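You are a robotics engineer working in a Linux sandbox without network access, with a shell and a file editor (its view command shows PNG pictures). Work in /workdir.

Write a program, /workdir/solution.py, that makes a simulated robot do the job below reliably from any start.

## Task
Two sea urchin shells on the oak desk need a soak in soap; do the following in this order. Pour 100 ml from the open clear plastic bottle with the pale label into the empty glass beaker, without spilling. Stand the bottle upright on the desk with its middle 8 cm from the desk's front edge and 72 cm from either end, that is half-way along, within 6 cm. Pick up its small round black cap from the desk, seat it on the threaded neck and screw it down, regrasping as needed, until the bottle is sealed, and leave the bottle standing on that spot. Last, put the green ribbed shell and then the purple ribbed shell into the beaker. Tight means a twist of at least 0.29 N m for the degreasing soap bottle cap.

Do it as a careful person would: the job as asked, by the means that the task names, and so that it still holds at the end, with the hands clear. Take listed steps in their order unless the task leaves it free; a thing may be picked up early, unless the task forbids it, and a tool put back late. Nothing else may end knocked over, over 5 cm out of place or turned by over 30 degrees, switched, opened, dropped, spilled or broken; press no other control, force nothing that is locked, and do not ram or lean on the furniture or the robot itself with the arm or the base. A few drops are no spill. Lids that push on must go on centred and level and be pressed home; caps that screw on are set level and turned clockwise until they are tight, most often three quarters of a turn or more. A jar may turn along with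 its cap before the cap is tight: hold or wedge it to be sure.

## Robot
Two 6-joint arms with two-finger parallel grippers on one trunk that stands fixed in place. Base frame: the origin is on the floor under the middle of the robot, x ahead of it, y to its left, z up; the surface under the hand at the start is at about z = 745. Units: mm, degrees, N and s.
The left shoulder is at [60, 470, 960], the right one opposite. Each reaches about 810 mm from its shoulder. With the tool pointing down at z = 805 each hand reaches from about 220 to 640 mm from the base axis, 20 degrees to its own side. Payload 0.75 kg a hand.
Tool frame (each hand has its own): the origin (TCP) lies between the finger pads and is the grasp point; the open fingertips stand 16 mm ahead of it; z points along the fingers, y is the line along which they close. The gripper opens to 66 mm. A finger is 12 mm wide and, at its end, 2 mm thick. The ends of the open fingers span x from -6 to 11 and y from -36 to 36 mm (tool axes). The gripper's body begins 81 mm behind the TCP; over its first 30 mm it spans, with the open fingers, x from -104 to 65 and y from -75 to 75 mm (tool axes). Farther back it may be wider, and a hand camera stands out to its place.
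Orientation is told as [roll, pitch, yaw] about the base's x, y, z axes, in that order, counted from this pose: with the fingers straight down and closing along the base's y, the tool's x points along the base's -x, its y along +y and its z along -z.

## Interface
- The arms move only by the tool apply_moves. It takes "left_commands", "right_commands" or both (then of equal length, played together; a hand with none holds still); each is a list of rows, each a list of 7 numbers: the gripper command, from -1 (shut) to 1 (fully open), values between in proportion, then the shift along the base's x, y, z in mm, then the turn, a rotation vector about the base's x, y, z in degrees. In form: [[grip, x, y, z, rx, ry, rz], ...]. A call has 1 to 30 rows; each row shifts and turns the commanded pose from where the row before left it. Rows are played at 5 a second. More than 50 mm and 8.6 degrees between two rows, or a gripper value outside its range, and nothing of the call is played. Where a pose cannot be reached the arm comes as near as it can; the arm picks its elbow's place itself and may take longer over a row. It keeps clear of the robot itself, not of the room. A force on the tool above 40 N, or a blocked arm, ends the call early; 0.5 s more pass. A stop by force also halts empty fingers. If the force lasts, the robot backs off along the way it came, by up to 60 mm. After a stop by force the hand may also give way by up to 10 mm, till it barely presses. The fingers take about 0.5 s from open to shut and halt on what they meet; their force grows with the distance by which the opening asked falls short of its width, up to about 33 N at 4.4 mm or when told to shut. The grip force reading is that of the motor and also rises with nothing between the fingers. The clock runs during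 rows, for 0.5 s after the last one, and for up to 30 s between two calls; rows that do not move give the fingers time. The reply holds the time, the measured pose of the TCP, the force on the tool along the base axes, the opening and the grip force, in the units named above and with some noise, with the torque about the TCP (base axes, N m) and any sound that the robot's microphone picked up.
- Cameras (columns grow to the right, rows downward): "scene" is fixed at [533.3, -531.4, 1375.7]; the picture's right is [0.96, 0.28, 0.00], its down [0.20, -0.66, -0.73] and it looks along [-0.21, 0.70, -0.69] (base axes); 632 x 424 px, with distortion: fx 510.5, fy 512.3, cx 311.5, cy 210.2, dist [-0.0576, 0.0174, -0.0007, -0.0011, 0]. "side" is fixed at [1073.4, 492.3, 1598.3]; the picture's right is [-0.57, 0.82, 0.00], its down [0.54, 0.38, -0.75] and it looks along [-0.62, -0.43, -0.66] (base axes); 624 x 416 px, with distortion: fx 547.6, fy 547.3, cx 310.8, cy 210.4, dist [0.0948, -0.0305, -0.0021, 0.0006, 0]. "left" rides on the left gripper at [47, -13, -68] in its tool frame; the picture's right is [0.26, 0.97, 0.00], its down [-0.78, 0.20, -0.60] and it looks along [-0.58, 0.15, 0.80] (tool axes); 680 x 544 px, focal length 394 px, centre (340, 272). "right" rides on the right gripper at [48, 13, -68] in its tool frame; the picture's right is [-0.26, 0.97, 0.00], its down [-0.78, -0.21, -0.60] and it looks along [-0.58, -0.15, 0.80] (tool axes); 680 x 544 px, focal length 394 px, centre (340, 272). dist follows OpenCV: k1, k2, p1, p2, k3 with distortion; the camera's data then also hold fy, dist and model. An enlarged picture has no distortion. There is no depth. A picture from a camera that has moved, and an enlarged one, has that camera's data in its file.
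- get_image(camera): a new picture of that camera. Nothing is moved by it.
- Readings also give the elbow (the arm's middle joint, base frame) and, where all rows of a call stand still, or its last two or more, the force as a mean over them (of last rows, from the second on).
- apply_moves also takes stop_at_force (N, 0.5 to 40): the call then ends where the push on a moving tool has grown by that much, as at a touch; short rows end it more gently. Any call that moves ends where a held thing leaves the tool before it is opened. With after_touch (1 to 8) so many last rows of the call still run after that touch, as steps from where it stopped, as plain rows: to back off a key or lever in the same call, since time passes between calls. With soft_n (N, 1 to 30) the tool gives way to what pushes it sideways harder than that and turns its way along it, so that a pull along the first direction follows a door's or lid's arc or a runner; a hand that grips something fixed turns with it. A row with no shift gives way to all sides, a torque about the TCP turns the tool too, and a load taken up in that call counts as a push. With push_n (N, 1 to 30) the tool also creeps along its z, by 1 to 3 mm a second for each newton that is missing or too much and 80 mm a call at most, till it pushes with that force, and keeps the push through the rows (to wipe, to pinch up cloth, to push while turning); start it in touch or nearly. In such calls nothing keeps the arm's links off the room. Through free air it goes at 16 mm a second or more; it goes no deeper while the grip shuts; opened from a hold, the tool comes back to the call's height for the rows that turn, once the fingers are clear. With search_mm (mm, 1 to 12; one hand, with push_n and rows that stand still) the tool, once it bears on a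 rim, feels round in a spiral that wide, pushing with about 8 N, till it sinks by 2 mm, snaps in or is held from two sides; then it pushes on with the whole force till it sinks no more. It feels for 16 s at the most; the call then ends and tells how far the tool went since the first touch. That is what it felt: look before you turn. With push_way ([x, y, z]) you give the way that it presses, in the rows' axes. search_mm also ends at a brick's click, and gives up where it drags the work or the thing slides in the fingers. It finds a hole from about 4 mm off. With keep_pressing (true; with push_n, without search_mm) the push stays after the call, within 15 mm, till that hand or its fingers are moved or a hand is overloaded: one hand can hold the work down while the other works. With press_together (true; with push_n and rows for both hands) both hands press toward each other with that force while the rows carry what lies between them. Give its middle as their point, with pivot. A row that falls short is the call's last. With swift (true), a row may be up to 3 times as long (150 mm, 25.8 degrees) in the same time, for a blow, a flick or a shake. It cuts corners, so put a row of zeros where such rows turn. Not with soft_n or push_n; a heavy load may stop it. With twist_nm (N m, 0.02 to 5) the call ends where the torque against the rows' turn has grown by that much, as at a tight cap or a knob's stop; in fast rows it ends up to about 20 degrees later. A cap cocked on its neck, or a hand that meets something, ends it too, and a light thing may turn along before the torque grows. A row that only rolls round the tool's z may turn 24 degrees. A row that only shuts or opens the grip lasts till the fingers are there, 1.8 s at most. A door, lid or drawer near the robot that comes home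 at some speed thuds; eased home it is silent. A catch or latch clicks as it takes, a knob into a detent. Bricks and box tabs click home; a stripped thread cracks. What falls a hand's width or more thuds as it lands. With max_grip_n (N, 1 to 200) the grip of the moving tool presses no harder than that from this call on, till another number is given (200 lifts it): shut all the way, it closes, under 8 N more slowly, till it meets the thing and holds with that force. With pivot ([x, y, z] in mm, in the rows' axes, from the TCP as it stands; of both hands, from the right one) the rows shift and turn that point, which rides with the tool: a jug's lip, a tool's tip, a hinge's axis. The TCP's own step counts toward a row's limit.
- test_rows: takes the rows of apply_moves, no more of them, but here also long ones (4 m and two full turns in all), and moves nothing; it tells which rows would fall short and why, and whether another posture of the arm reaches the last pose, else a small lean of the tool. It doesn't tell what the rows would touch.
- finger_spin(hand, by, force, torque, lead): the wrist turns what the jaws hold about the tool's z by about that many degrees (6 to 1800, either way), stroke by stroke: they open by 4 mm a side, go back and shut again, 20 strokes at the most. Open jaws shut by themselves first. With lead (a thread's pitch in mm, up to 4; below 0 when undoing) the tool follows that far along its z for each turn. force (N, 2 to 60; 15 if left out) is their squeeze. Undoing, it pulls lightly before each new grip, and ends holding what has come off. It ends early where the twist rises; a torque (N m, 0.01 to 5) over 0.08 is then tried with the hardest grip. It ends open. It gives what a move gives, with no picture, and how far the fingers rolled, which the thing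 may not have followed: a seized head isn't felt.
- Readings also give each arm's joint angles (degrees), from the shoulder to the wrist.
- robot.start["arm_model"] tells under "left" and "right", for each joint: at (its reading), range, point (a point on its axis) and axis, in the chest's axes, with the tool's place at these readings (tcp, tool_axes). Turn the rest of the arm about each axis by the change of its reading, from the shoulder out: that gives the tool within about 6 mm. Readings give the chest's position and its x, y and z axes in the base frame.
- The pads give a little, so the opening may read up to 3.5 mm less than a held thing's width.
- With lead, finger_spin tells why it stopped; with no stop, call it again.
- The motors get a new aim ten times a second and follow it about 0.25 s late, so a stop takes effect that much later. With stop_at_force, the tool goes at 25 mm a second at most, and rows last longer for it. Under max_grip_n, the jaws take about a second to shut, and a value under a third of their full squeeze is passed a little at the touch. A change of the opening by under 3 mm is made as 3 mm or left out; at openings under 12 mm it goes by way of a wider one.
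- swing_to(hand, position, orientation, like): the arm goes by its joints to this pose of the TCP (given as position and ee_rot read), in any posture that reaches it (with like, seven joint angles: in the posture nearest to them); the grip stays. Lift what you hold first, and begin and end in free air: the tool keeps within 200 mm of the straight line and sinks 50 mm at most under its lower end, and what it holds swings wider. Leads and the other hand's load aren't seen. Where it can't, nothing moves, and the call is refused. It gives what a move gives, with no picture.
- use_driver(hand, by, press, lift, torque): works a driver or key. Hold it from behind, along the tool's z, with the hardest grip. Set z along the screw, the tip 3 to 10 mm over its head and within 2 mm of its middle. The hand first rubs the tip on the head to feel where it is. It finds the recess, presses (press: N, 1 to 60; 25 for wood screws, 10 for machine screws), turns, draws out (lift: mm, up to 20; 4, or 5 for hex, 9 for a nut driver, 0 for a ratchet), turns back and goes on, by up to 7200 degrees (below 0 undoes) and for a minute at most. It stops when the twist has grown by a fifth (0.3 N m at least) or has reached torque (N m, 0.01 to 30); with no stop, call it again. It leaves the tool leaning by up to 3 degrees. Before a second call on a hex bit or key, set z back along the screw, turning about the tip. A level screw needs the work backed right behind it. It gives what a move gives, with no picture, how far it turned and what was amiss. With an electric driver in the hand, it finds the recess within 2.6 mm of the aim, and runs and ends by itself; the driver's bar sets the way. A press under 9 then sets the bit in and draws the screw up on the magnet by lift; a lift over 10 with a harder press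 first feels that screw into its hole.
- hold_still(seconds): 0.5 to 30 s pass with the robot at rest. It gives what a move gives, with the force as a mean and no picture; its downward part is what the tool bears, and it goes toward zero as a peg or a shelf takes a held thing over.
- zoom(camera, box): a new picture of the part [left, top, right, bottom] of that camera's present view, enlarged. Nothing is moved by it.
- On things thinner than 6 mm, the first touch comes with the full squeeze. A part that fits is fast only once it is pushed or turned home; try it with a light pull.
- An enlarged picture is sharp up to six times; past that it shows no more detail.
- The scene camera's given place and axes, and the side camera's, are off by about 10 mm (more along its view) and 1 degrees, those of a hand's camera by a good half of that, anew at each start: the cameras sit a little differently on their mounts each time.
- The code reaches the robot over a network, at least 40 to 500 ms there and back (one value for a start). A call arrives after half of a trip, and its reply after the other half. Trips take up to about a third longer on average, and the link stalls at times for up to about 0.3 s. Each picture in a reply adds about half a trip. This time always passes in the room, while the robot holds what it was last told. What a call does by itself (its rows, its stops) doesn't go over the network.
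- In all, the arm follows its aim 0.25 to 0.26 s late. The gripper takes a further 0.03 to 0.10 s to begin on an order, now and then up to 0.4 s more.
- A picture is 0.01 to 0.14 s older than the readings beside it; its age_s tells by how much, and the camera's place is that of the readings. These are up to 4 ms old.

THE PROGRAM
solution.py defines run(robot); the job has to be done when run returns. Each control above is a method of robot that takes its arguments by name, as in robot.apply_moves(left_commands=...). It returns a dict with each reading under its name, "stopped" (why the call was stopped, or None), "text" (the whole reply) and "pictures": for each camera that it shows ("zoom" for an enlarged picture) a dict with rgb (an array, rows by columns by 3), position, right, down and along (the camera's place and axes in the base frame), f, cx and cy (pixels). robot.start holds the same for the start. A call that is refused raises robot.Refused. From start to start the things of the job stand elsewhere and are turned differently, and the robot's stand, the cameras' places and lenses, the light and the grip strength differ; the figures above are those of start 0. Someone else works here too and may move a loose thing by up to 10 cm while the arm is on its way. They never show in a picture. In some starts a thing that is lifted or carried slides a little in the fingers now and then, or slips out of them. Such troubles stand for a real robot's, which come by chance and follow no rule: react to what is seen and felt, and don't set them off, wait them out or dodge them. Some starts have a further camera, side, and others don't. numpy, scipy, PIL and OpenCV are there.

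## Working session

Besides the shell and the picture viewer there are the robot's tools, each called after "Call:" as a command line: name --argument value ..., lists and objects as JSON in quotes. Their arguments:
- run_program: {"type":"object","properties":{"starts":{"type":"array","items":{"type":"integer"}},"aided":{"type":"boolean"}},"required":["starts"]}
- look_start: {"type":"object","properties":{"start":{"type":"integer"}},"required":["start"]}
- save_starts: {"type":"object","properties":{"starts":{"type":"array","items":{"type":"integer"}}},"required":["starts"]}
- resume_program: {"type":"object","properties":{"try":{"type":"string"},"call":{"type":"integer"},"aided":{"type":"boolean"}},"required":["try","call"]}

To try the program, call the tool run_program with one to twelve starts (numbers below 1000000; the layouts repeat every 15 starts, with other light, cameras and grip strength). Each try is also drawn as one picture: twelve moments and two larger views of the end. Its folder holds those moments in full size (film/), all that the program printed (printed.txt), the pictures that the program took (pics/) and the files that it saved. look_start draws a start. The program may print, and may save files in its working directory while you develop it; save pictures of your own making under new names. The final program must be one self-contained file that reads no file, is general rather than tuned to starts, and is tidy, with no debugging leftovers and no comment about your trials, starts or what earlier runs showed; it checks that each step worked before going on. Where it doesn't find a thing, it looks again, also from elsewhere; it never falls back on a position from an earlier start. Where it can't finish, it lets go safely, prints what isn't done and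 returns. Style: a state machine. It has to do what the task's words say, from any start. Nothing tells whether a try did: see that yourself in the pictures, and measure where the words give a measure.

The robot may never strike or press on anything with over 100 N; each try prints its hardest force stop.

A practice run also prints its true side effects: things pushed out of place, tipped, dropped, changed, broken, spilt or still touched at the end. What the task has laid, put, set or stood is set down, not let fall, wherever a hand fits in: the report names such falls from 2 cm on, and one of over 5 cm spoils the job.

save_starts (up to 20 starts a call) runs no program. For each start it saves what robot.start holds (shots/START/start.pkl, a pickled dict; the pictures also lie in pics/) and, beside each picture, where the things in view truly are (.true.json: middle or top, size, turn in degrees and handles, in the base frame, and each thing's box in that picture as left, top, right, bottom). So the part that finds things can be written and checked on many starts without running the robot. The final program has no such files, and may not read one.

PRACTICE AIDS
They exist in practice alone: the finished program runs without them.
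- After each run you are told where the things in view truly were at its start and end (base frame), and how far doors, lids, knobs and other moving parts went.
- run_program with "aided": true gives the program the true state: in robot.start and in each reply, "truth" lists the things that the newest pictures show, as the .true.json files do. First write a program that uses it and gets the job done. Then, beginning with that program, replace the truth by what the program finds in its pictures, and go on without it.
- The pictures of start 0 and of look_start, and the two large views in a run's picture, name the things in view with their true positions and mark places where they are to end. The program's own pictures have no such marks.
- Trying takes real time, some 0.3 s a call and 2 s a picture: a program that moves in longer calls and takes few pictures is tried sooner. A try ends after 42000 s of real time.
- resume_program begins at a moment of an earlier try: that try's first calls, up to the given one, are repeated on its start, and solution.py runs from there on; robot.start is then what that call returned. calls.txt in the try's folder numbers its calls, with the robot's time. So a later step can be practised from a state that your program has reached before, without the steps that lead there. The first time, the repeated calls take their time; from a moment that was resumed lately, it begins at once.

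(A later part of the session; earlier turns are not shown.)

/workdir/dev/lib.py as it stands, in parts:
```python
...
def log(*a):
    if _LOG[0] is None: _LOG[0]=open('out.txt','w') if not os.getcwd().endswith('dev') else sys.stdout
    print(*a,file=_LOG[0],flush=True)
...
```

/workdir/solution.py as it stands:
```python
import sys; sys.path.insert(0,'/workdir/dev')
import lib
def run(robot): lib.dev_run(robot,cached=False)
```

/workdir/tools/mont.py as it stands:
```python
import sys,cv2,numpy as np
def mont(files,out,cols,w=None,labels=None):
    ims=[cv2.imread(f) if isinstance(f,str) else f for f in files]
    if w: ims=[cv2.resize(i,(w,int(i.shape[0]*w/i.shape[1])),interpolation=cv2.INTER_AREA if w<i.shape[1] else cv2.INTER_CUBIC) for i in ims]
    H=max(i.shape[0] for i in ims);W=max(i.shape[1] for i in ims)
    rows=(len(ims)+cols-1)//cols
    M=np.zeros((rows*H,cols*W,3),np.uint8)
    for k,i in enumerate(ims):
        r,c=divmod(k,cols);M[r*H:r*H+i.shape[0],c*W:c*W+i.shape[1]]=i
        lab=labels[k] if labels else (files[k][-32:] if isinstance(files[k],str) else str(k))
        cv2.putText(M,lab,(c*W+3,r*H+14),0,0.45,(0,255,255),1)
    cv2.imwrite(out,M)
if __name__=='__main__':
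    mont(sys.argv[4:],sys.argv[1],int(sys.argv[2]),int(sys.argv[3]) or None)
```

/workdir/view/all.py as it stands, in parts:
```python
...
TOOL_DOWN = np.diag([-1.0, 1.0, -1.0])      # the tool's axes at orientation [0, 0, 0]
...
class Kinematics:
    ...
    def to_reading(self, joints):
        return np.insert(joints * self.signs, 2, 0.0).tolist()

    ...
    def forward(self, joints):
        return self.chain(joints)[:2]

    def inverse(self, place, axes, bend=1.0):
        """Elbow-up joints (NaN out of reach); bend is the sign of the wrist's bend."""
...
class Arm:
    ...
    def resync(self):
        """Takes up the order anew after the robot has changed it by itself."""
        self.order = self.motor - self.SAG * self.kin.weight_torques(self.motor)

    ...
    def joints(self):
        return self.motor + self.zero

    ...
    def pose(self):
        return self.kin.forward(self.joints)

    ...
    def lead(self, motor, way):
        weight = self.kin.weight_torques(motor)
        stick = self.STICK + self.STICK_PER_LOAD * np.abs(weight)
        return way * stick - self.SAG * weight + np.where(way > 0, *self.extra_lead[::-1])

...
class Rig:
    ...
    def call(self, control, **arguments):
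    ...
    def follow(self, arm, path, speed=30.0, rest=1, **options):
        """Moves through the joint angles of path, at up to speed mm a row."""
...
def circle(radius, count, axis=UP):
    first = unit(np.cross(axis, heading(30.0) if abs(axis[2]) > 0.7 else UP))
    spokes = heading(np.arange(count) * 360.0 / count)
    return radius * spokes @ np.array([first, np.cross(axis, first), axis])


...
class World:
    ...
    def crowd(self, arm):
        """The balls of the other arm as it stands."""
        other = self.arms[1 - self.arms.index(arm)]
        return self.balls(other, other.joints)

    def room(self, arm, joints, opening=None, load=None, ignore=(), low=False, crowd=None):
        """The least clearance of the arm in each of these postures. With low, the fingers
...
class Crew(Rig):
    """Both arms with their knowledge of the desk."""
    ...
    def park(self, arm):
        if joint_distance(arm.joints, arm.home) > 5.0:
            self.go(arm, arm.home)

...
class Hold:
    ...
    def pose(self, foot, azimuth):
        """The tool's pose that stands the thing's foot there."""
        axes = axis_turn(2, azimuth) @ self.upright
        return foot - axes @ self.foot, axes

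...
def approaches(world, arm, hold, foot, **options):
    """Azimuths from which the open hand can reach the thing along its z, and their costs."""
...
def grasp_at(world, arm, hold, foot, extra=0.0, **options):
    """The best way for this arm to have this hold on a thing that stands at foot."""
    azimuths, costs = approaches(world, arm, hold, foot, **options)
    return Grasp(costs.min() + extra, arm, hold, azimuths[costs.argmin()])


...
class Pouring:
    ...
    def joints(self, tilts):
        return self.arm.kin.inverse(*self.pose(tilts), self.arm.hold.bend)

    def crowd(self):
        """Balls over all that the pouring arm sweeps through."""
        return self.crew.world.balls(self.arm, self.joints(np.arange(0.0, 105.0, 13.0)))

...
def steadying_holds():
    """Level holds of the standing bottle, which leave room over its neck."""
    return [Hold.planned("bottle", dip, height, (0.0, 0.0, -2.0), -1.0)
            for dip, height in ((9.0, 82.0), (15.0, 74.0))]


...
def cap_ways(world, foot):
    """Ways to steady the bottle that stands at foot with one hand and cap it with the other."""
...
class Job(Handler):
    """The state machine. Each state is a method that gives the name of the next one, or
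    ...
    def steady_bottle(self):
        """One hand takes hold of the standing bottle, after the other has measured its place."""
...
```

```bash
cd /workdir; free -m; nproc; cat /sys/fs/cgroup/memory.max /sys/fs/cgroup/memory.events 2>/dev/null; cat runs/019_start28/printed.txt; for s in 20 21 22 23 24 25 26 27 29 30 32; do echo -n "$s: "; for f in $(ls runs/019_start$s/cp_* | sort -t_ -k3 -n); do echo -n "$(basename $f .pkl | cut -c4- | cut -d. -f1)@$(stat -c %y $f | cut -c12-16) "; done | cut -c1-200; echo " end $(stat -c %y runs/019_start$s/out.txt | cut -c12-16)"; done
```

```text
               total        used        free      shared  buff/cache   available
Mem:            3984         253        3826          13          56        3731
Swap:              0           0           0
2
Setback in take_bottle: the left arm has no free way
20: 1@00:12 124@00:17 163@00:18 210@00:21 289@01:16 314@01:18 352@01:19 382@01:21 397@01:22 457@01:26 484@01:27 543@01:29 563@01:30 593@01:31 617@01:33 
 end 01:33
21: 1@00:11 124@00:15 164@00:17 194@00:18 269@01:11 295@01:15 334@01:17 368@01:19 408@01:22 481@01:26 508@01:27 537@01:28 561@01:29 591@01:30 628@01:32 649@01:33 
 end 01:33
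22: 1@00:12 124@00:16 171@00:17 203@00:19 280@01:09 303@01:11 342@01:13 369@01:14 384@01:15 445@01:19 476@01:21 519@01:22 537@01:23 570@01:25 595@01:26 
 end 01:27
23: 1@00:12 122@00:16 159@00:17 196@00:19 281@01:11 304@01:13 347@01:15 379@01:17 405@01:18 480@01:23 507@01:24 569@01:26 599@01:27 
 end 01:28
24: 1@00:11 116@00:15 145@00:16 182@00:18 244@01:02 262@01:04 263@01:05 288@01:06 305@01:08 306@01:08 338@01:10 355@01:12 356@01:12 385@01:13 402@01:14 403@01:14 428@01:15 445@01:16 446@01:16 474@01:18 49
 end 01:25
25: 1@00:11 126@00:15 163@00:16 206@00:19 277@01:07 301@01:10 352@01:13 405@01:16 460@01:19 498@01:21 520@01:23 582@01:26 610@01:28 643@01:29 
 end 01:29
26: 1@00:11 120@00:15 157@00:17 187@00:18 253@01:04 271@01:06 310@01:09 311@01:09 312@01:09 314@01:09 315@01:09 
 end 01:10
27: 1@00:12 129@00:17 165@00:18 201@00:20 280@01:13 303@01:16 
 end 01:18
29: 1@00:12 114@00:17 146@00:18 190@00:20 257@01:16 277@01:18 279@01:18 290@01:18 319@01:20 337@01:21 338@01:21 361@01:22 378@01:22 379@01:22 410@01:24 427@01:25 428@01:25 454@01:26 467@01:27 493@01:28 49
 end 01:36
30: 1@00:12 132@00:17 165@00:18 222@00:21 302@01:08 321@01:11 338@01:12 366@01:13 
 end 01:14
32: 1@00:12 118@00:16 159@00:17 198@00:19 278@01:11 301@01:15 
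 end 01:16
```

```bash
cd /workdir && for s in 20 21 22 23 25; do echo "== $s"; sed -n '/## steady_bottle/,/## free_bottle/p' runs/019_start$s/out.txt | grep -v -E "^(spot|confirm|##|squeeze bottle)" | sed -e "s/'yaw'/y/g; s/'tilt'/t/g; s/\.0,/,/g; s/\.0)/)/g; s/None//" | tr -s ' ' | cut -c1-170 | grep -v "^squeeze cap 3[12]\.. 2" ; done
```

```text
== 20
cap way 22.817554471016177 right 79.0075118638912 [-0.14 0. -0.99] 1.0 [ -54.89 -144.89]
holder less capper [ 2.45 4.8 -0.6 ] [ 2.76 4.52 -0.94]
squeeze cap 32.6 12.7
cap in hand [-4.45 0.77 6.7 ] 0.25 0.6
cap in hand [ 1.93 -0.43 -6.2 ] 0.46 0.6
neck [ 1.7 -0.2 0. ] 0.26 1.0
over t 392 [-0.23 0.37 3.06] az -55 w 32.3 {(379, 164, 824): {y: 54, t: 0}, (379, 165, 915): {y: -105, t: 0}}
seated t 396 [ 0.25 -0.34 -10.44] az -54 w 32.6 {(380, 164, 824): {y: 54, t: 0}, (380, 165, 902): {y: -107, t: 5}}
15:0.01 30:0.02 45:0.08 60:0.03 75:0.11 90:0.17
turned t 411 [ -2.35 -0.24 -11.66] az -144 w 32.0 {(379, 164, 824): {y: 54, t: 0}, (379, 164, 901): {y: 163, t: 1}}
105:0.08 120:0.14 135:0.08 150:0.19 165:0.18 180:0.16
turned t 433 [ -1.57 -1.41 -12.36] az -145 w 32.6 {(381, 164, 824): {y: 54, t: 0}, (380, 164, 900): {y: 73, t: 0}}
195:0.05 210:0.07 225:0.05 240:0.12 255:0.44 260:0.46 265:0.66
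turned t 453 [ -0.44 -0.96 -12.83] az -137 w 32.0 {(381, 163, 824): {y: 54, t: 0}, (380, 163, 899): {y: -9, t: 0}}
== 21
cap way 33.85488700686404 right 69.70216962224166 [-0.53 0. -0.85] 1.0 [-26.94 -96.94]
holder less capper [ 0.65 -4.25 0.8 ] [ 1.54 -3.98 1.18]
squeeze cap 32.5 13.1
cap in hand [-0.63 0.95 3.28] 0.56 0.6
cap in hand [ 2.7 -2.1 -6.37] 0.41 0.5
neck [ 1.3 -0.2 0. ] 0.44 1.0
over t 390 [0.71 0.95 2.74] az -27 w 32.5 {(483, 23, 824): {y: 8, t: 0}, (486, 24, 911): {y: -105, t: 0}}
seated t 393 [ 4.62 -1.3 1.76] az -27 w 32.5 {(484, 22, 824): {y: 8, t: 1}, (489, 22, 911): {y: -104, t: 3}}
 19.4]
right_elbow: [270, -289.9, 1090.9]
left joints allow a turn about the tool's z of: [210, -140.0]
the left tool went since the first touch: [-8.1, 2.9, -14.0]
chest position: [-0.1, -0.1, 960.1]
chest axes: [[1, 0, 0.0001], [0, 1, 0.0], [-0.0001, 0, 1.0]]
stopped in row 4 (left hand): it sank and bears again, or is held from two sides; the commanded pose is now the measured one
searched t 407 [ -3.64 1.63 -11.83] az -28 w 32.9 stopped in row 4 (left hand): it sank and bears again, or is held from two sides; the commanded pose is now the measured
squeeze cap 32.5 33.1
15:-0.02 30:0.01 45:-0.05 60:-0.12 70:-0.03
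turned t 422 [ 2.96 2.29 -13.03] az -97 w 32.5 {(483, 22, 824): {y: 8, t: 0}, (483, 23, 901): {y: 171, t: 0}}
squeeze cap 32.2 33.5
85:-0.05 100:0.03 115:-0.06 130:-0.04 140:-0.00
turned t 444 [ 3.4 2.6 -14.11] az -96 w 32.2 {(484, 22, 824): {y: 8, t: 0}, (483, 22, 900): {y: 101, t: 0}}
squeeze cap 31.9 33.2
155:-0.14 170:0.10 185:-0.01 200:-0.09 210:-0.01
turned t 460 [ 3.13 2.02 -14.74] az -96 w 31.9 {(484, 22, 824): {y: 8, t: 1}, (483, 22, 899): {y: 32, t: 1}}
squeeze cap 32.2 33.2
225:0.04 240:0.00 255:0.23 260:0.28 265:0.40 270:0.46 275:0.68
turned t 478 [ 3.6 2.05 -14.88] az -90 w 32.2 {(484, 21, 824): {y: 8, t: 0}, (485, 22, 899): {y: -30, t: 0}}
== 22
cap way 15.268384596587403 right 79.52399521168523 [-0.14 0. -0.99] 1.0 [ -52.05 -142.05]
holder less capper [-2.45 -0.45 -2.3 ] [-4.04 0.49 -2.45]
squeeze cap 32.9 11.8
cap in hand [-2.45 0.1 1.9 ] 0.60 0.6
cap in hand [ 0.3 -0.05 -1.02] 0.42 0.6
neck [0.5 0.2 0. ] 0.29 1.0
over t 380 [ 0.62 -0.03 2.9 ] az -52 w 32.9 {(373, 188, 824): {y: 38, t: 0}, (374, 190, 913): {y: -117, t: 0}}
seated t 383 [ 1. -1.93 -9.11] az -52 w 32.9 {(374, 188, 824): {y: 38, t: 0}, (374, 188, 902): {y: -117, t: 0}}
squeeze cap 32.6 30.5
15:-0.04 30:0.01 45:0.02 60:0.05 75:0.11 90:0.16
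turned t 402 [-0.59 -0.79 -9.61] az -141 w 32.6 {(375, 188, 824): {y: 38, t: 0}, (375, 188, 901): {y: 154, t: 0}}
squeeze cap 32.2 31.3
105:0.03 120:0.03 135:0.08 150:0.13 165:0.16 180:0.17
turned t 418 [ -0.72 -0.47 -10.01] az -141 w 32.2 {(375, 188, 824): {y: 38, t: 0}, (374, 188, 900): {y: 64, t: 1}}
squeeze cap 32.6 31.5
195:0.04 210:0.04 225:0.07 240:0.02 255:0.41 260:0.49 265:0.60
turned t 441 [ 0.17 -0.62 -10.93] az -135 w 32.6 {(375, 188, 824): {y: 38, t: 0}, (375, 187, 899): {y: -18, t: 0}}
== 23
cap way 21.46178344539792 right 77.60551346403426 [-0.14 0. -0.99] 1.0 [ -54.69 -144.69]
holder less capper [ 0.85 -0.95 -0.4 ] [-0.36 -0.43 -0.94]
squeeze cap 32.7 12.9
cap in hand [-0.75 0.5 0.87] 0.64 0.6
cap in hand [ 0.35 -0.2 -0.1 ] 0.48 0.6
neck [-0.3 0.2 0. ] 0.31 1.0
over t 401 [-0.67 0.57 3.32] az -55 w 32.7 {(379, 147, 824): {y: -81, t: 0}, (378, 150, 916): {y: -113, t: 0}}
seated t 404 [ 1.4 -0.93 -6.05] az -55 w 33.1 {(379, 147, 824): {y: -82, t: 0}, (378, 149, 906): {y: -119, t: 16}}
squeeze cap 32.7 32.1
15:0.02 30:0.04 45:0.01 60:0.11 75:0.12 90:0.10
turned t 424 [ 0.35 -1.34 -6.56] az -144 w 32.7 {(379, 147, 824): {y: -82, t: 0}, (379, 147, 901): {y: 152, t: 0}}
squeeze cap 32.2 32.5
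105:-0.05 120:0.01 135:-0.02 150:-0.04 165:0.03 180:0.09
turned t 450 [ 1.84 0.06 -7.64] az -144 w 32.2 {(379, 147, 824): {y: -81, t: 0}, (379, 147, 900): {y: 63, t: 1}}
squeeze cap 32.7 33.2
195:0.04 210:0.08 225:0.05 240:0.11 255:0.46 260:0.52 265:0.65
turned t 476 [ 0.98 -0.27 -7.56] az -137 w 32.7 {(379, 147, 824): {y: -81, t: 0}, (379, 147, 899): {y: -19, t: 1}}
== 25
cap way 19.374835148344623 right 72.95964705730994 [-0.28 0. -0.96] 1.0 [ -54.81 -144.81]
holder less capper [-0.15 1. -2.3 ] [-0.77 1.26 -3.55]
squeeze cap 61.5 2.4
SETBACK in take_cap: the cap is not between the fingers
squeeze cap 65.7 0.0
SETBACK in take_cap: the cap is not between the fingers
squeeze cap 32.5 14.9
cap in hand [0.6 0.77 2.4 ] 0.50 0.6
cap in hand [ 4.12 -3. -11.33] 0.23 0.6
neck [ 2.4 -1.7 0. ] 0.27 1.0
over t 516 [0.42 0.04 3.14] az -55 w 32.5 {(328, 202, 825): {y: 30, t: 1}, (328, 203, 915): {y: -86, t: 0}}
seated t 519 [ 0.4 -0.59 -10.25] az -55 w 32.3 {(328, 202, 824): {y: 31, t: 1}, (327, 203, 902): {y: -81, t: 1}}
15:-0.02 30:0.00 45:0.02 60:0.09 75:0.08 90:0.10
turned t 539 [ -0.52 -2.5 -11.37] az -144 w 32.1 {(331, 200, 824): {y: 31, t: 0}, (331, 200, 901): {y: -170, t: 0}}
105:0.02 120:0.04 135:0.06 150:0.06 165:0.13 180:0.12
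turned t 558 [ 0.57 -2.22 -11.95] az -144 w 32.6 {(330, 199, 824): {y: 33, t: 0}, (330, 199, 900): {y: 100, t: 1}}
195:-0.03 210:-0.00 225:0.00 240:0.05 255:0.46 260:0.58
turned t 578 [ 1.91 -2.57 -12.42] az -133 w 32.1 {(331, 199, 824): {y: 33, t: 0}, (331, 199, 899): {y: 22, t: 0}}
```

```bash
cd /workdir && sed -n '/## take_cap/,/## seat_cap/p' runs/019_start25/out.txt | cut -c1-120 | head -40; sed -n '/## take_shell/,$p' runs/019_start25/out.txt | cut -c1-120 | head -12; grep -n "" runs/019_start25/calls.txt | sed -n '185,225p' | cut -d: -f2 | awk '{printf "%s %s %s | ", $1,$2,$4}'; echo; sed -n '175,183p' runs/019_start30/calls.txt; ls runs/019_start30/film
```

```text
## take_cap call 189 t 353
spot cap 1 [333.42 318.43 751.59] 1.39 0.40 1.0
confirm cap 1 [0.47 0.07 0.35] 0.37 1.0
confirm cap 1 [ 1.07 -0.62  0.  ] 0.41 1.0
confirm cap 1 [-0.08 -0.19  0.11] 0.44 1.0
squeeze cap 61.5 2.4
SETBACK in take_cap: the cap is not between the fingers
spot cap 1 [333.55 318.55 751.59] 1.38 0.45 1.0
## take_cap call 217 t 406
spot cap 1 [333.52 318.32 751.59] 1.39 0.41 1.0
spot cap 1 [422.2  253.43 751.59] 1.00 0.15 1.0
confirm cap 1 [ 0.21 -0.2   0.38] 0.40 1.0
confirm cap 1 [ 0.77 -0.83  0.  ] 0.44 1.0
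confirm cap 1 [ 0.06 -0.05  0.1 ] 0.45 1.0
squeeze cap 65.7 0.0
SETBACK in take_cap: the cap is not between the fingers
spot cap 1 [333.6  318.45 751.59] 1.38 0.44 1.0
## take_cap call 247 t 461
spot cap 1 [333.47 318.52 751.59] 1.39 0.41 1.0
confirm cap 1 [ 0.14 -0.28  0.38] 0.40 1.0
confirm cap 1 [ 0.77 -0.92  0.  ] 0.44 1.0
confirm cap 1 [-0.01 -0.12  0.11] 0.44 1.0
squeeze cap 32.5 14.9
## seat_cap call 266 t 498
## take_shell call 330 t 610
shell way green shell left 4.114523061735686 [-0.41  0.   -0.91] None
spot beaker 1 [435.75 248.45 839.05] 0.21 0.43 1.0
spot green shell 1 [488.1   -2.88 757.73] 0.77 0.22 1.0
SETBACK in take_shell: the left arm has no free way
## take_shell call 346 t 643
shell way green shell left 4.187070446537327 [-0.41  0.   -0.91] None
SETBACK in take_shell: apply_moves was refused: row 1 steps farther than a row can; nothing moved
SETBACK in take_shell: apply_moves was refused: row 1 steps farther than a row can; nothing moved
SETBACK in take_shell: apply_moves was refused: row 1 steps farther than a row can; nothing moved
SETBACK in take_shell: apply_moves was refused: row 1 steps farther than a row can; nothing moved
END
185 346.0 apply_moves | 186 347.6 apply_moves | 187 349.2 apply_moves | 188 351.6 apply_moves | 189 352.9 hold_still | 190 354.5 apply_moves | 191 358.7 apply_moves | 192 359.0 get_image | 193 362.4 apply_moves | 194 364.0 apply_moves | 195 365.6 apply_moves | 196 365.8 get_image | 197 368.8 apply_moves | 198 370.4 apply_moves | 199 372.0 apply_moves | 200 372.2 get_image | 201 374.8 apply_moves | 202 376.4 apply_moves | 203 378.0 apply_moves | 204 379.6 apply_moves | 205 381.1 apply_moves | 206 382.8 apply_moves | 207 384.3 apply_moves | 208 385.3 apply_moves | 209 387.7 apply_moves | 210 390.7 apply_moves | 211 392.5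 apply_moves | 212 394.1 apply_moves | 213 398.1 apply_moves | 214 401.1 apply_moves | 215 401.5 get_image | 216 404.4 apply_moves | 217 405.7 hold_still | 218 407.3 apply_moves | 219 411.6 apply_moves | 220 411.8 get_image | 221 415.2 apply_moves | 222 416.8 apply_moves | 223 417.2 get_image | 224 419.9 apply_moves | 225 421.5 apply_moves | 
175 321.6 s hold_still
176 323.9 s apply_moves
177 325.5 s apply_moves
178 328.1 s apply_moves
179 330.4 s apply_moves
180 332.0 s apply_moves
181 337.4 s apply_moves
182 338.7 s hold_still
183 343.6 s apply_moves
00_0s.png
01_22s.png
02_55s.png
03_80s.png
04_107s.png
05_150s.png
06_173s.png
07_205s.png
08_241s.png
09_288s.png
10_344s.png
11_390s.png
```

View /workdir/runs/019_start30/film.png

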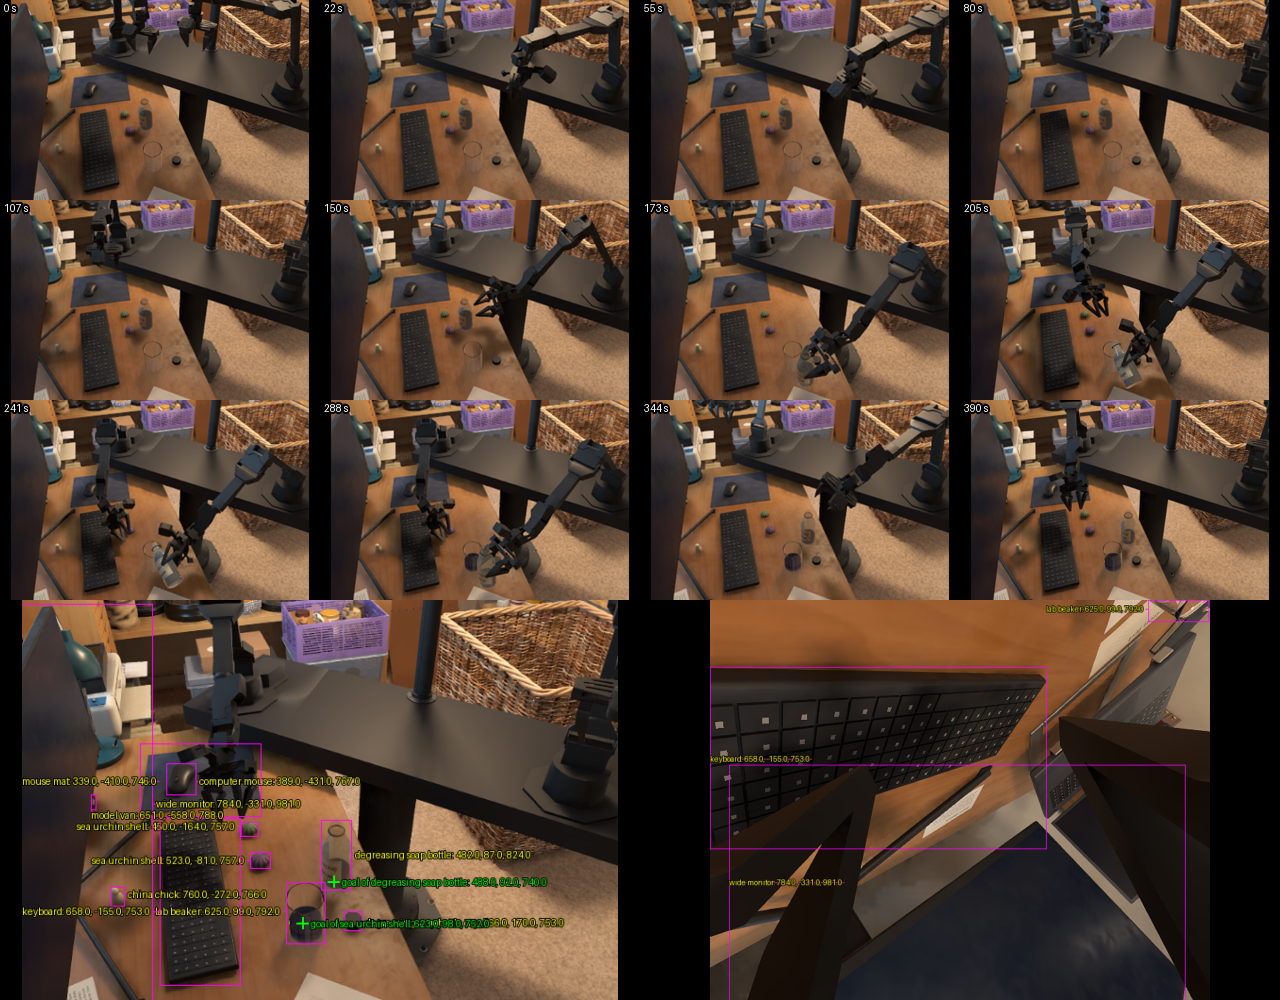

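```bash
cd /workdir/dev && cat > t_rep.py <<'EOF'
from lib import *
import lib
def load(run,t=None,state=None,nth=0):
    out=[]
    for p in sorted(glob.glob(f'/workdir/runs/{run}/cp_*.pkl'),key=lambda p:float(p.split('cp_')[1][:-4])):
        c,st,n=pickle.load(open(p,'rb'))
        if (t is None or abs(c.reply['t']-t)<1.5) and (state is None or st==state): out.append(c)
    return out[nth]
class Stop(Exception): pass
if __name__=='__main__':
    c=load('019_start30',321.6)
    def send(self,arm,orders,rest=0,**o):
        print(arm.name,'from',arm.joints); print(np.c_[orders,arm.kin.forward(orders)[0]][:12].round(0)); raise Stop
    Job.send=send
    try: c.steady_bottle()
    except Stop: pass
    for run,t in (('019_start30',338.7),('019_start30',366),('019_start20',617),('019_start23',599),('019_start25',643)):
        c=load(run,t)
        for a in c.arms: print(run,t,a.name,'order',a.order.round(0),'motor',a.motor.round(0))
    print(c.arms[0].kin.limits.T)
EOF
python3 t_rep.py
```

```text
cap way 24.147855653785584 right 72.71360830873408 [-0.53  0.   -0.85] 1.0 [ -21.99 -111.99]
left from [-31.06  16.38 126.26  -7.51  -1.16  -1.42]
[[-31.  13. 125.  -8.   1.  -5. 452. 231. 867.]
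 [-32.  13. 123. -12.   2.  -9. 455. 225. 873.]
 [-32.  12. 122. -16.   4. -12. 456. 219. 881.]
 [-32.  12. 121. -19.   6. -15. 458. 213. 888.]
 [-32.  12. 120. -23.   7. -18. 458. 205. 896.]
 [-33.  11. 118. -26.   9. -21. 459. 198. 905.]
 [-33.  11. 117. -30.  11. -25. 459. 190. 914.]
 [-33.  10. 116. -33.  12. -28. 459. 181. 923.]
 [-33.  10. 114. -37.  14. -31. 458. 172. 933.]
 [-34.  10. 113. -40.  16. -34. 457. 163. 944.]
 [-34.   9. 112. -44.  17. -37. 456. 153. 956.]
 [-34.   9. 111. -48.  19. -41. 454. 143. 968.]]
019_start30 338.7 left order [  2. -24. 104.   1.  99.   0.] motor [  4. -24. 105.   1. 100.   0.]
019_start30 338.7 right order [ -3. -24. 104.  -1.  99.   6.] motor [ -3. -22. 105.  -1.  98.   6.]
019_start30 366 left order [  2. -24. 104.   1.  99.   0.] motor [  3. -23. 105.   1. 100.  -0.]
019_start30 366 right order [ -3. -24. 104. -49.  99.   6.] motor [ 34.  28. 102.  19.   1.  32.]
019_start20 617 left order [-22.  29.  77.   1.  67.   1.] motor [-22.  31.  78.   1.  67.   1.]
019_start20 617 right order [ -3. -24. 104.  -2.  96.  -4.] motor [  30.   71.   12. -108.  -22.   79.]
019_start23 599 left order [-19.  34.  69.  -3.  74.   1.] motor [-19.  37.  70.  -2.  75.  -3.]
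019_start23 599 right order [ -2. -23. 105.  -4.  97.   4.] motor [  29.   70.   18. -100.  -20.   70.]
019_start25 643 left order [  3. -23. 105.  -1.  99.   5.] motor [  3. -22. 105.  -1.  98.   6.]
019_start25 643 right order [ -2. -24. 105.  -3.  96.   2.] motor [  37.   70.   22. -111.  -22.   90.]
[[-175. -104.    2. -175. -105. -175.]
 [ 175.   70.  178.  175.  126.  175.]]
```

```bash
cd /workdir && grep -n -B3 -A8 "swing_to" runs/006_start0/solution.py | head -50; grep -ln "swing_to" dev/*.py runs/*_start0/solution.py runs/*_start1/solution.py | head; grep -n "apply_moves\|swing" runs/019_start30/calls.txt | sed -n '118,126p'
```

```text
runs/002_start0/solution.py
runs/003_start0/solution.py
runs/003_start1/solution.py
```

```bash
cd /workdir && grep -n -B4 -A6 "swing_to" runs/003_start1/solution.py | head -40; cat runs/006_start0/solution.py | head -40; grep -n -B6 -A10 "swing_to" -r dev tools src view/*.py 2>/dev/null | head -40
```

```text
6-    arms={h:Arm(st['arm_model'][h],np.array([0,0,960.])) for h in ('left','right')}
7-    def q6(r,h): return np.array(r[h+'_joint angles'])[[0,1,3,4,5,6]]
8-    def swing(h,p,R,q):
9-        like=[q[0],q[1],0,q[2],q[3],q[4],q[5]]
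10:        try: return robot.swing_to(hand=h,position=list(map(float,p)),orientation=list(map(float,R2rpy(R))),like=list(map(float,like)))
11-        except robot.Refused as e: print('refused',e); return None
12-    rng=np.random.default_rng(1)
13-    def park(h):
14-        sg=1 if h=='left' else -1
15-        p=np.array([350,sg*520,1100.]);R=toolR(0,90); swing(h,p,R,arms[h].ik(p,R,arms[h].q0))
16-    park('right');park('left')
import sys; sys.path.insert(0,'/workdir/dev')
from lib import *
POSES=[(330,300,1090,-30,105),(330,120,1080,20,100),(450,180,1000,100,95),(350,420,1100,45,80),(300,200,1000,0,60),(330,30,980,-30,80),(380,260,990,-85,55),(400,100,1040,-90,95),(470,170,1000,-170,90),(420,250,980,-20,100)]
def run(robot):
    rig=Rig(robot);L,R=rig.arms;V=[]
    def J(a,x,y,z,az,dip,roll=0,bend=1): return a.kin.inverse(np.array([x,y,z],float),tool_axes(az,dip,roll),bend)
    def park(a): rig.swing(a,J(a,330,a.side*480,1100,0,90))
    park(R);park(L)
    for a in rig.arms:
        for x,y,z,az,dip in POSES:
            q=J(a,x,a.side*y,z,a.side*az,dip)
            rig.follow(a,[q],speed=35,rest=4); a.learn()
            V.append(rig.look(a))
        park(a)
    pickle.dump((rig.arms,V),open('log.pkl','wb'))
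```

```bash
cd /workdir && cat > solution.py <<'EOF'
import sys; sys.path.insert(0,'/workdir/dev')
from lib import *
def run(robot):
    c=Crew(robot); L,R=c.arms
    def tail(): 
        t=c.reply['text']; return t[t.index('chest axes'):].split('\n',1)[-1][:420] if '\n' in t[t.index('chest axes'):] else ''
    def swing(a,q):
        m=q-a.zero; o=m+a.lead(m,np.sign(m-a.motor)); p,ax=a.kin.forward(o); t0=c.reply['t']
        try: c.call('swing_to',hand=a.name,position=p.tolist(),orientation=Rotation.from_matrix(ax@TOOL_DOWN.T).as_euler('xyz',degrees=True).tolist(),like=a.kin.to_reading(o))
        except Setback as e: log('REF',e); return
        a.order=o; log(' swing',q,'err',a.joints-q,'dt %.1f'%(c.reply['t']-t0),a.force,c.reply['stopped'],tail())
    c.park(L); c.park(R)
    tests=[([-20,-10,110,0,15,0],[-20,-10,110,0,-15,0]),
           ([-20,-10,110,40,15,-30],[-20,-10,110,40,-15,-30]),
           ([-25,-5,115,10,-15,10],[-20,-12,110,-30,15,-30]),
           ([-25,-5,115,-40,-15,40],[-10,-12,100,-20,15,20]),
           ([-25,-5,115,-4,-4,2],[-20,-12,110,-45,15,-30])]
    for a,b in tests:
        a,b=np.array(a,float),np.array(b,float)
        swing(L,a)
        for speed in (30,):
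            t0=c.reply['t']
            try: c.follow(L,[b],speed=speed,rest=2)
            except Setback as e: log('SB',e)
            log('follow',b,'err',L.joints-b,'dt %.1f'%(c.reply['t']-t0),L.force,tail()); L.resync()
        swing(L,b); swing(L,a)
        q=a+[3,0,0,0,0,0]; c.follow(L,[q],rest=2); log(' after',L.joints-q)
    swing(L,L.home); swing(L,np.array([-30,10,110,60,-30,-100.])); swing(L,L.home)
    log([k for k in c.reply])
EOF
```

```text
(no output)
```

Call:
run_program --starts '[1]'

```text
start 1: the program ran to its end; ended at 63 s after 30 calls; force stops 0; side effects: none; picture: runs/020_start1/film.png
truly, at the start (base frame, mm): degreasing soap bottle middle [397.0, 89.0, 824.0], turned 49.0 degrees; lab beaker middle [510.0, 349.0, 792.0], turned -56.0 degrees; desk top top [640.0, 210.0, 745.0], turned -90.0 degrees; sea urchin shell middle [506.0, -53.0, 757.0], turned -96.0 degrees; sea urchin shell middle [555.0, 114.0, 757.0], turned 70.0 degrees; degreasing soap bottle cap middle [380.0, 320.0, 753.0], turned -90.0 degrees; folded invoice middle [435.0, 505.0, 745.0], its own corners [[321.0, 534.0, 745.0], [490.0, 401.0, 745.0], [549.0, 476.0, 745.0], [380.0, 609.0, 745.0]], 100% lying open; leaflet middle [510.0, 585.0, 745.0], its own corners [[406.0, 617.0, 745.0], [559.0, 488.0, 745.0], [614.0, 553.0, 745.0], [461.0, 682.0, 745.0]], 100% lying open; earbud case lid middle [389.0, 700.0, 765.0], turned to -0.0 degrees (shut 0.0, open 110.0)
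truly, at the end (base frame, mm): degreasing soap bottle middle [397.0, 89.0, 824.0], turned 49.0 degrees; lab beaker middle [510.0, 349.0, 792.0], turned -56.0 degrees; desk top top [640.0, 210.0, 745.0], turned -90.0 degrees; sea urchin shell middle [506.0, -53.0, 757.0], turned -96.0 degrees; sea urchin shell middle [555.0, 114.0, 757.0], turned 70.0 degrees; folded invoice middle [435.0, 505.0, 745.0], its own corners [[321.0, 534.0, 745.0], [490.0, 401.0, 745.0], [549.0, 476.0, 745.0], [380.0, 609.0, 745.0]], 100% lying open; degreasing soap bottle cap middle [380.0, 320.0, 753.0], turned -90.0 degrees; earbud case lid middle [389.0, 700.0, 765.0], turned to -0.0 degrees (shut 0.0, open 110.0); earbud case middle [390.0, 700.0, 753.0], turned -78.0 degrees; leaflet middle [510.0, 585.0, 745.0], its own corners [[406.0, 617.0, 745.0], [559.0, 488.0, 745.0], [614.0, 553.0, 745.0], [461.0, 682.0, 745.0]], 100% lying open
truly, parts that move: earbud case lid turns from 0 (shut) to 110 (open) degrees: -0 at the start, -0 to -0 on the way, -0 at the end; laptop lid turns from 0 (shut) to 125 (open) degrees: 97 at the start, 97 to 97 on the way, 97 at the end
```

```bash
cd /workdir && cat runs/020_start1/out.txt | tr -s ' ' | cut -c1-560
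```

```text
 swing [-20. -10. 110. 0. 15. 0.] err [ 0.15 0.02 -0.3 -0.61 0.6 0.9 ] dt 2.6 [0.1 1. 6.2] None 
follow [-20. -10. 110. 0. -15. 0.] err [-0.11 0.06 -0.12 0. 0.09 0.1 ] dt 2.3 [13.18 -6.38 4.15] 
 swing [-20. -10. 110. 0. -15. 0.] err [-0.01 0.04 -0.09 -0.7 -0. 0.5 ] dt 1.0 [12.4 -3.6 2.4] None 
 swing [-20. -10. 110. 0. 15. 0.] err [ 0.01 0.06 0.04 0.5 -0.48 -0.5 ] dt 1.6 [12.4 -6.1 1.7] None 
 after [ 0.22 0.05 -0.21 -0.5 -0.11 0.6 ]
 swing [-20. -10. 110. 40. 15. -30.] err [ 0.18 0.1 -0.03 -0.7 -0.02 0.7 ] dt 1.7 [14.1 -5.1 5.2] None 
follow [-20. -10. 110. 40. -15. -30.] err [-0.39 0.08 -0.29 -0.3 0.2 0.6 ] dt 2.3 [11.58 -7.34 2.92] 
 swing [-20. -10. 110. 40. -15. -30.] err [ 0.02 0.07 -0.17 0.3 -0.09 -0.2 ] dt 1.0 [11.5 -7.7 3.6] None 
 swing [-20. -10. 110. 40. 15. -30.] err [-0.18 0.06 0.04 0.8 -0.48 -0.9 ] dt 1.5 [12.4 -6.1 0.4] None 
 after [-0.16 0.01 0.02 0.2 0.12 -0.1 ]
 swing [-25. -5. 115. 10. -15. 10.] err [ 0.23 -0.04 0.01 0.71 -0.11 -0.6 ] dt 1.5 [ 0.8 -0.9 7. ] None 
follow [-20. -12. 110. -30. 15. -30.] err [-0.01 0.32 -0.03 -0.1 -0.21 0. ] dt 4.0 [ 0.58 -3.36 -7.47] 
 swing [-20. -12. 110. -30. 15. -30.] err [ 0.01 0.12 0.06 -0.2 -0.07 0.5 ] dt 0.9 [10.4 -3.4 -0.6] None 
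 swing [-25. -5. 115. 10. -15. 10.] err [ 0.01 0.03 -0.12 -0.9 0.2 1. ] dt 1.7 [-1.3 -0.8 6.8] None 
 after [-0.35 0. -0.16 -0.8 -0.02 0.9 ]
 swing [-25. -5. 115. -40. -15. 40.] err [ 0.13 0.03 -0.07 0.3 0.1 0.1 ] dt 1.9 [12.8 -5.6 -2. ] None 
follow [-10. -12. 100. -20. 15. 20.] err [ 0.02 0.45 -0.01 -0.2 -0.31 0.3 ] dt 2.3 [ 1.13 -3.39 -7.85] 
 swing [-10. -12. 100. -20. 15. 20.] err [ 0.05 0.27 0.01 -0.19 -0.2 0.3 ] dt 0.9 [11.9 -1.7 1.4] None 
 swing [-25. -5. 115. -40. -15. 40.] err [ 0.25 0.01 -0.15 0.51 0.3 -0.3 ] dt 1.5 [2.6 0.7 5.9] None 
 after [ 0.24 -0.12 0.04 0.9 -0.08 -0.7 ]
 swing [-25. -5. 115. -4. -4. 2.] err [-0.01 0.05 -0.07 -1.8 -0.09 1.6 ] dt 1.6 [-11.6 4.3 -3.9] None 
follow [-20. -12. 110. -45. 15. -30.] err [-0.33 0.08 -0.04 1.19 -0.41 -1.2 ] dt 3.8 [ 1.74 -4.18 -6.11] 
 swing [-20. -12. 110. -45. 15. -30.] err [-0.1 0.08 -0.05 0.2 -0.32 -0.1 ] dt 0.9 [12. -7. 2.3] None 
 swing [-25. -5. 115. -4. -4. 2.] err [-0.12 0.01 -0.18 -4.6 0.11 4.4 ] dt 1.8 [2.3 0. 7.8] None 
 after [-0.11 -0.05 0.16 -2. -0.11 1.9 ]
 swing [ 2.36 -22.03 104.51 0. 97.53 2.36] err [-0.07 0.28 -0.17 0.1 -0.04 -0.16] dt 2.9 [ 1.8 -0.4 -9. ] None 
 swing [ -30. 10. 110. 60. -30. -100.] err [-0.13 0.05 0.77 -0.1 -0.1 0.2 ] dt 3.8 [-12.5 6.6 0.4] None 
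 swing [ 2.36 -22.03 104.51 0. 97.53 2.36] err [-0.25 0.15 0.02 0.31 -0.22 -0.06] dt 3.4 [ 2. -0.4 -8.2] None 
['stopped', 'text', 't', 'left_position', 'left_ee_rot', 'left_force', 'left_moment', 'left_width', 'left_gripper_force', 'left_joint angles', 'left_elbow', 'right_position', 'right_ee_rot', 'right_force', 'right_moment', 'right_width', 'right_gripper_force', 'right_joint angles', 'right_elbow', 'chest position', 'chest axes', 'pictures']
```

```bash
cd /workdir/dev && cat > t_rep2.py <<'EOF'
from t_rep import *
def show(c,way,tag):
    w=c.world; arm,hold=way.arm,way.hold
    p,ax=hold.pose(w.places[hold.name],way.azimuth); q=arm.kin.inverse(p-APPROACH*ax[:,2],ax,hold.bend)
    print(tag,arm.name,'cost %.1f az %.0f'%(way.cost,way.azimuth),hold.axis,'q',q.round(0),'room',w.room(arm,q[None],crowd=w.crowd(arm)),w.room(arm,q[None],low=True),w.room(arm,q[None],ignore=(hold.name,)),'now',w.room(arm,arm.joints[None],crowd=w.crowd(arm)))
for run,st,n in (('019_start28','take_bottle',0),('019_start29','take_bottle',1),('019_start25','take_shell',0)):
    c=load(run,state=st,nth=n)
    def pick(self,way): show(self,way,run); raise Stop
    Job.pick_up=pick; Job.locate=lambda *a:None; Job.park=lambda *a:None
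    print({k:v.round(0) for k,v in c.world.places.items()})
    try: getattr(c,st)()
    except Stop: pass
for run in ('019_start24','019_start29','019_start26'):
    c=load(run,state='steady_bottle'); w=c.world
    spot=np.r_[w.desk.spot[:2],w.top]; feet=np.vstack([spot,spot+circle(24.,8)])
    print(run,'foot',c.foot-spot,w.places['bottle']-spot,[round(min((x.cost for x in cap_ways(w,f)),default=np.inf),1) for f in feet])
c=load('019_start26',state='take_cap'); w=c.world; L,R=c.arms
print(w.places,R.joints,c.cap_way.hold.axis,c.cap_way.steadying.azimuth,grasp_at(w,L,c.cap_way.hold,w.places['cap']).cost,grasp_at(w,L,c.cap_way.hold,w.places['cap'],crowd=w.crowd(L)).cost)
EOF
python3 t_rep2.py | tr -s ' '; sed -n '/## stand_bottle/,$p' ../runs/019_start29/out.txt | grep -v "^spot\|^confirm" | cut -c1-110 | head -20
```

```text
{'purple shell': array([516., 95., 743.]), 'green shell': array([435., -20., 743.]), 'cap': array([337., 269., 743.]), 'bottle': array([390., 167., 744.]), 'beaker': array([508., 181., 744.])}
019_start28 left cost 12.1 az -52 [-0.96 0. -0.28] q [-31. 30. 149. 22. -73. -1.] room [22.04] [22.04] [31.9] now [227.13]
{'purple shell': array([490., 105., 742.]), 'green shell': array([412., 53., 743.]), 'cap': array([325., 316., 743.]), 'beaker': array([459., 253., 743.]), 'bottle': array([323., 213., 743.])}
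019_start29 left cost 2.5 az -69 [-0.92 0. -0.39] q [-11. 21. 155. 60. -65. -3.] room [20.81] [20.81] [29.06] now [226.98]
{'purple shell': array([431., 141., 745.]), 'green shell': array([488., -1., 746.]), 'beaker': array([436., 248., 745.]), 'bottle': array([330., 202., 743.])}
shell way green shell left 4.114523061735686 [-0.41 0. -0.91] None
019_start25 left cost 4.1 az -48 [-0.41 0. -0.91] q [-48. 44. 70. -0. 42. 0.] room [-18.65] [46.1] [94.87] now [226.92]
019_start24 foot [0. 0. 0.] [ 0.08 -1.82 0. ] [inf, inf, inf, inf, inf, inf, inf, inf, inf]
019_start29 foot [0. 0. 0.] [ 1.3 -2.54 0. ] [inf, inf, inf, inf, inf, inf, inf, inf, inf]
019_start26 foot [-20.78 -12. 0. ] [-20.07 -9.64 0. ] [inf, np.float64(44.6), np.float64(39.7), np.float64(39.7), np.float64(42.3), np.float64(48.0), inf, inf, inf]
{'purple shell': array([ 415.45, -292.57, 742.12]), 'green shell': array([ 335.03, -248.85, 742.7 ]), 'cap': array([460.57, -10. , 742.99]), 'beaker': array([520.65, -65.3 , 743.6 ]), 'bottle': array([356.49, -95.71, 743.4 ])} [ -2.57 -22.83 104.91 -0.34 97.1 -2.52] [-0.41 0. -0.91] -82.30160136005208 0.0 0.0
## stand_bottle call 182 t 258
## steady_bottle call 188 t 278
## take_bottle call 189 t 279
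SETBACK in take_bottle: the left arm has no free way
## take_bottle call 195 t 290
squeeze bottle 54.3 22.8
truth lifted [5.48 3.71 2.48] tilt 0 vs 0 w 54.3
## stand_bottle call 214 t 320
## steady_bottle call 221 t 338
## take_bottle call 222 t 339
squeeze bottle 54.2 22.4
truth lifted [5.76 3.46 1.85] tilt 0 vs 0 w 54.2
## stand_bottle call 236 t 362
## steady_bottle call 242 t 378
## take_bottle call 243 t 379
squeeze bottle 54.0 22.7
truth lifted [5.92 4.15 2.  ] tilt 0 vs 0 w 54.0
## stand_bottle call 263 t 411
## steady_bottle call 269 t 427
## take_bottle call 270 t 428
```

```bash
cd /workdir/dev && cat > t_rep3.py <<'EOF'
from t_rep import *
for run in ('019_start24','019_start29'):
    c=load(run,state='steady_bottle'); w=c.world; L,R=c.arms; foot=w.places['bottle']
    print(run,w.top,{k:v.round(0).tolist() for k,v in w.places.items()})
    for arm in (R,L):
      for st in steadying_holds():
        az,cost=approaches(w,arm,st,foot)
        p,ax=st.pose(foot,az[:,None]); q=arm.kin.inverse(p-np.linspace(0,APPROACH,4)[:,None]*ax[...,2],ax,st.bend)
        room=w.room(arm,q,low=True,opening=66.,load=NO_LOAD,ignore=('bottle',)).min(axis=1)
        ok=np.isfinite(cost)
        print(arm.name,'az',az[ok].round(0),'cost',cost[ok].round(0)); 
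        if arm is R: print('   room',[(int(a),int(r),int(e)) for a,r,e in zip(az,room,np.nan_to_num(q[:,0,2])) if e>20])
    print([(round(x.cost),x.steadying.arm.name) if np.isfinite(x.cost) else x.steadying.arm.name[0] for x in cap_ways(w,foot)])
EOF
python3 t_rep3.py | tr -s ' '
```

```text
019_start24 744.7 {'purple shell': [546.0, -25.0, 744.0], 'green shell': [471.0, -4.0, 744.0], 'cap': [433.0, 264.0, 745.0], 'beaker': [590.0, 238.0, 745.0], 'bottle': [431.0, 159.0, 745.0]}
right az [] cost []
 room [(19, -1000, 22), (24, -1000, 37), (29, -1000, 45), (34, -1000, 51), (39, -5, 56), (44, -5, 59), (49, -5, 61), (54, -5, 62), (59, -5, 63), (64, -5, 62), (69, -5, 61), (74, -5, 59), (79, -5, 56), (84, -1000, 51), (89, -1000, 45), (94, -1000, 37), (99, -1000, 22)]
right az [] cost []
 room [(19, -1000, 21), (24, -1000, 36), (29, -1000, 44), (34, -1000, 50), (39, -4, 55), (44, -4, 58), (49, -4, 60), (54, -4, 61), (59, -4, 62), (64, -4, 61), (69, -4, 60), (74, -4, 58), (79, -4, 55), (84, -1000, 50), (89, -1000, 44), (94, -1000, 36), (99, -1000, 21)]
left az [] cost []
left az [] cost []
[]
019_start29 742.6500000000001 {'purple shell': [490.0, 105.0, 742.0], 'green shell': [412.0, 53.0, 743.0], 'cap': [325.0, 316.0, 743.0], 'beaker': [459.0, 253.0, 743.0], 'bottle': [323.0, 213.0, 743.0]}
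right az [] cost []
 room [(33, -1000, 35), (38, -1000, 44), (43, -1000, 50), (48, -1000, 55), (53, -17, 58), (58, -12, 60), (63, -5, 61), (68, -3, 62), (73, -3, 61), (78, -3, 60), (83, -3, 58), (88, -1000, 55), (93, -1000, 50), (98, -1000, 44), (103, -1000, 35)]
right az [] cost []
 room [(33, -1000, 34), (38, -1000, 43), (43, -1000, 49), (48, -8, 54), (53, -3, 57), (58, 0, 59), (63, 0, 61), (68, 0, 61), (73, 0, 61), (78, 0, 59), (83, 0, 57), (88, 0, 54), (93, -1000, 49), (98, -1000, 43), (103, -1000, 34)]
left az [-99. -94. -89. -84. -79. -74. -69.] cost [19. 18. 17. 14. 11. 10. 16.]
left az [-99. -94. -89. -84. -79. -74. -69.] cost [18. 17. 16. 14. 10. 8. 10.]
[]
```

```bash
cd /workdir && sed -n '/## take_bottle call 270/,$p' runs/019_start29/out.txt | cut -c1-100 | grep -v "^spot" | head -34; ls runs/019_start29/pics | grep png | tail -42 | tr '\n' ' '
```

```text
## take_bottle call 270 t 428
confirm bottle 1 [-0.97 -0.33  0.94] 0.49 1.0
confirm bottle 2 [-1.2  0.7  0.4] 0.59 2.0
confirm bottle 1 [-0.75 -0.54 -0.38] 0.51 1.0
squeeze bottle 54.2 22.6
truth lifted [  2.58  10.16 -14.13] tilt 16 vs 0 w 51.9
## stand_bottle call 286 t 454
SETBACK in stand_bottle: the left arm was stopped: stopped in row 7 (left hand): the force on the to
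## stand_bottle call 295 t 468
## steady_bottle call 307 t 493
## take_bottle call 308 t 494
confirm bottle 1 [-1.27 -0.56  0.64] 0.49 1.0
confirm bottle 2 [-1.2 -0.3  0.5] 0.58 2.0
confirm bottle 1 [-0.45 -0.25  0.02] 0.51 1.0
squeeze bottle 53.8 23.3
truth lifted [  2.91   8.61 -14.34] tilt 15 vs 0 w 52.1
## stand_bottle call 327 t 525
SETBACK in stand_bottle: the left arm was stopped: stopped in row 7 (left hand): the force on the to
## stand_bottle call 336 t 538
## steady_bottle call 348 t 563
## take_bottle call 349 t 564
SETBACK in take_bottle: the left arm has no free way
## take_bottle call 355 t 576
confirm bottle 1 [-0.62 -0.18  0.76] 0.49 1.0
confirm bottle 2 [-1.1  0.5  0.3] 0.58 2.0
confirm bottle 1 [-0.51 -0.27  0.14] 0.54 1.0
squeeze bottle 53.8 22.7
truth lifted [5.45 3.72 1.93] tilt 1 vs 1 w 53.8
## stand_bottle call 370 t 601
## steady_bottle call 376 t 617
## take_bottle call 377 t 618
SETBACK in take_bottle: the left arm has no free way
## take_bottle call 383 t 630
confirm bottle 1 [-0.65 -0.24  0.57] 0.49 1.0
205_scene.png 206_left.png 220_left.png 227_left.png 229_left.png 234_left.png 242_scene.png 243_left.png 256_left.png 258_left.png 260_left.png 266_scene.png 267_left.png 279_left.png 283_left.png 289_left.png 295_scene.png 296_left.png 308_left.png 311_left.png 313_left.png 319_scene.png 320_left.png 347_left.png 352_left.png 354_left.png 362_scene.png 363_left.png 390_left.png 396_left.png 400_left.png 402_left.png 407_scene.png 408_left.png 419_left.png 426_left.png 430_left.png 433_left.png 438_scene.png 439_left.png 450_left.png 457_left.png 
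```

```bash
cd /workdir && P=runs/019_start29/pics; python3 tools/mont.py view/m.png 3 520 $P/296_left.png $P/320_left.png $P/363_left.png $P/313_left.png $P/319_scene.png $P/362_scene.png
```

```text
(no output)
```

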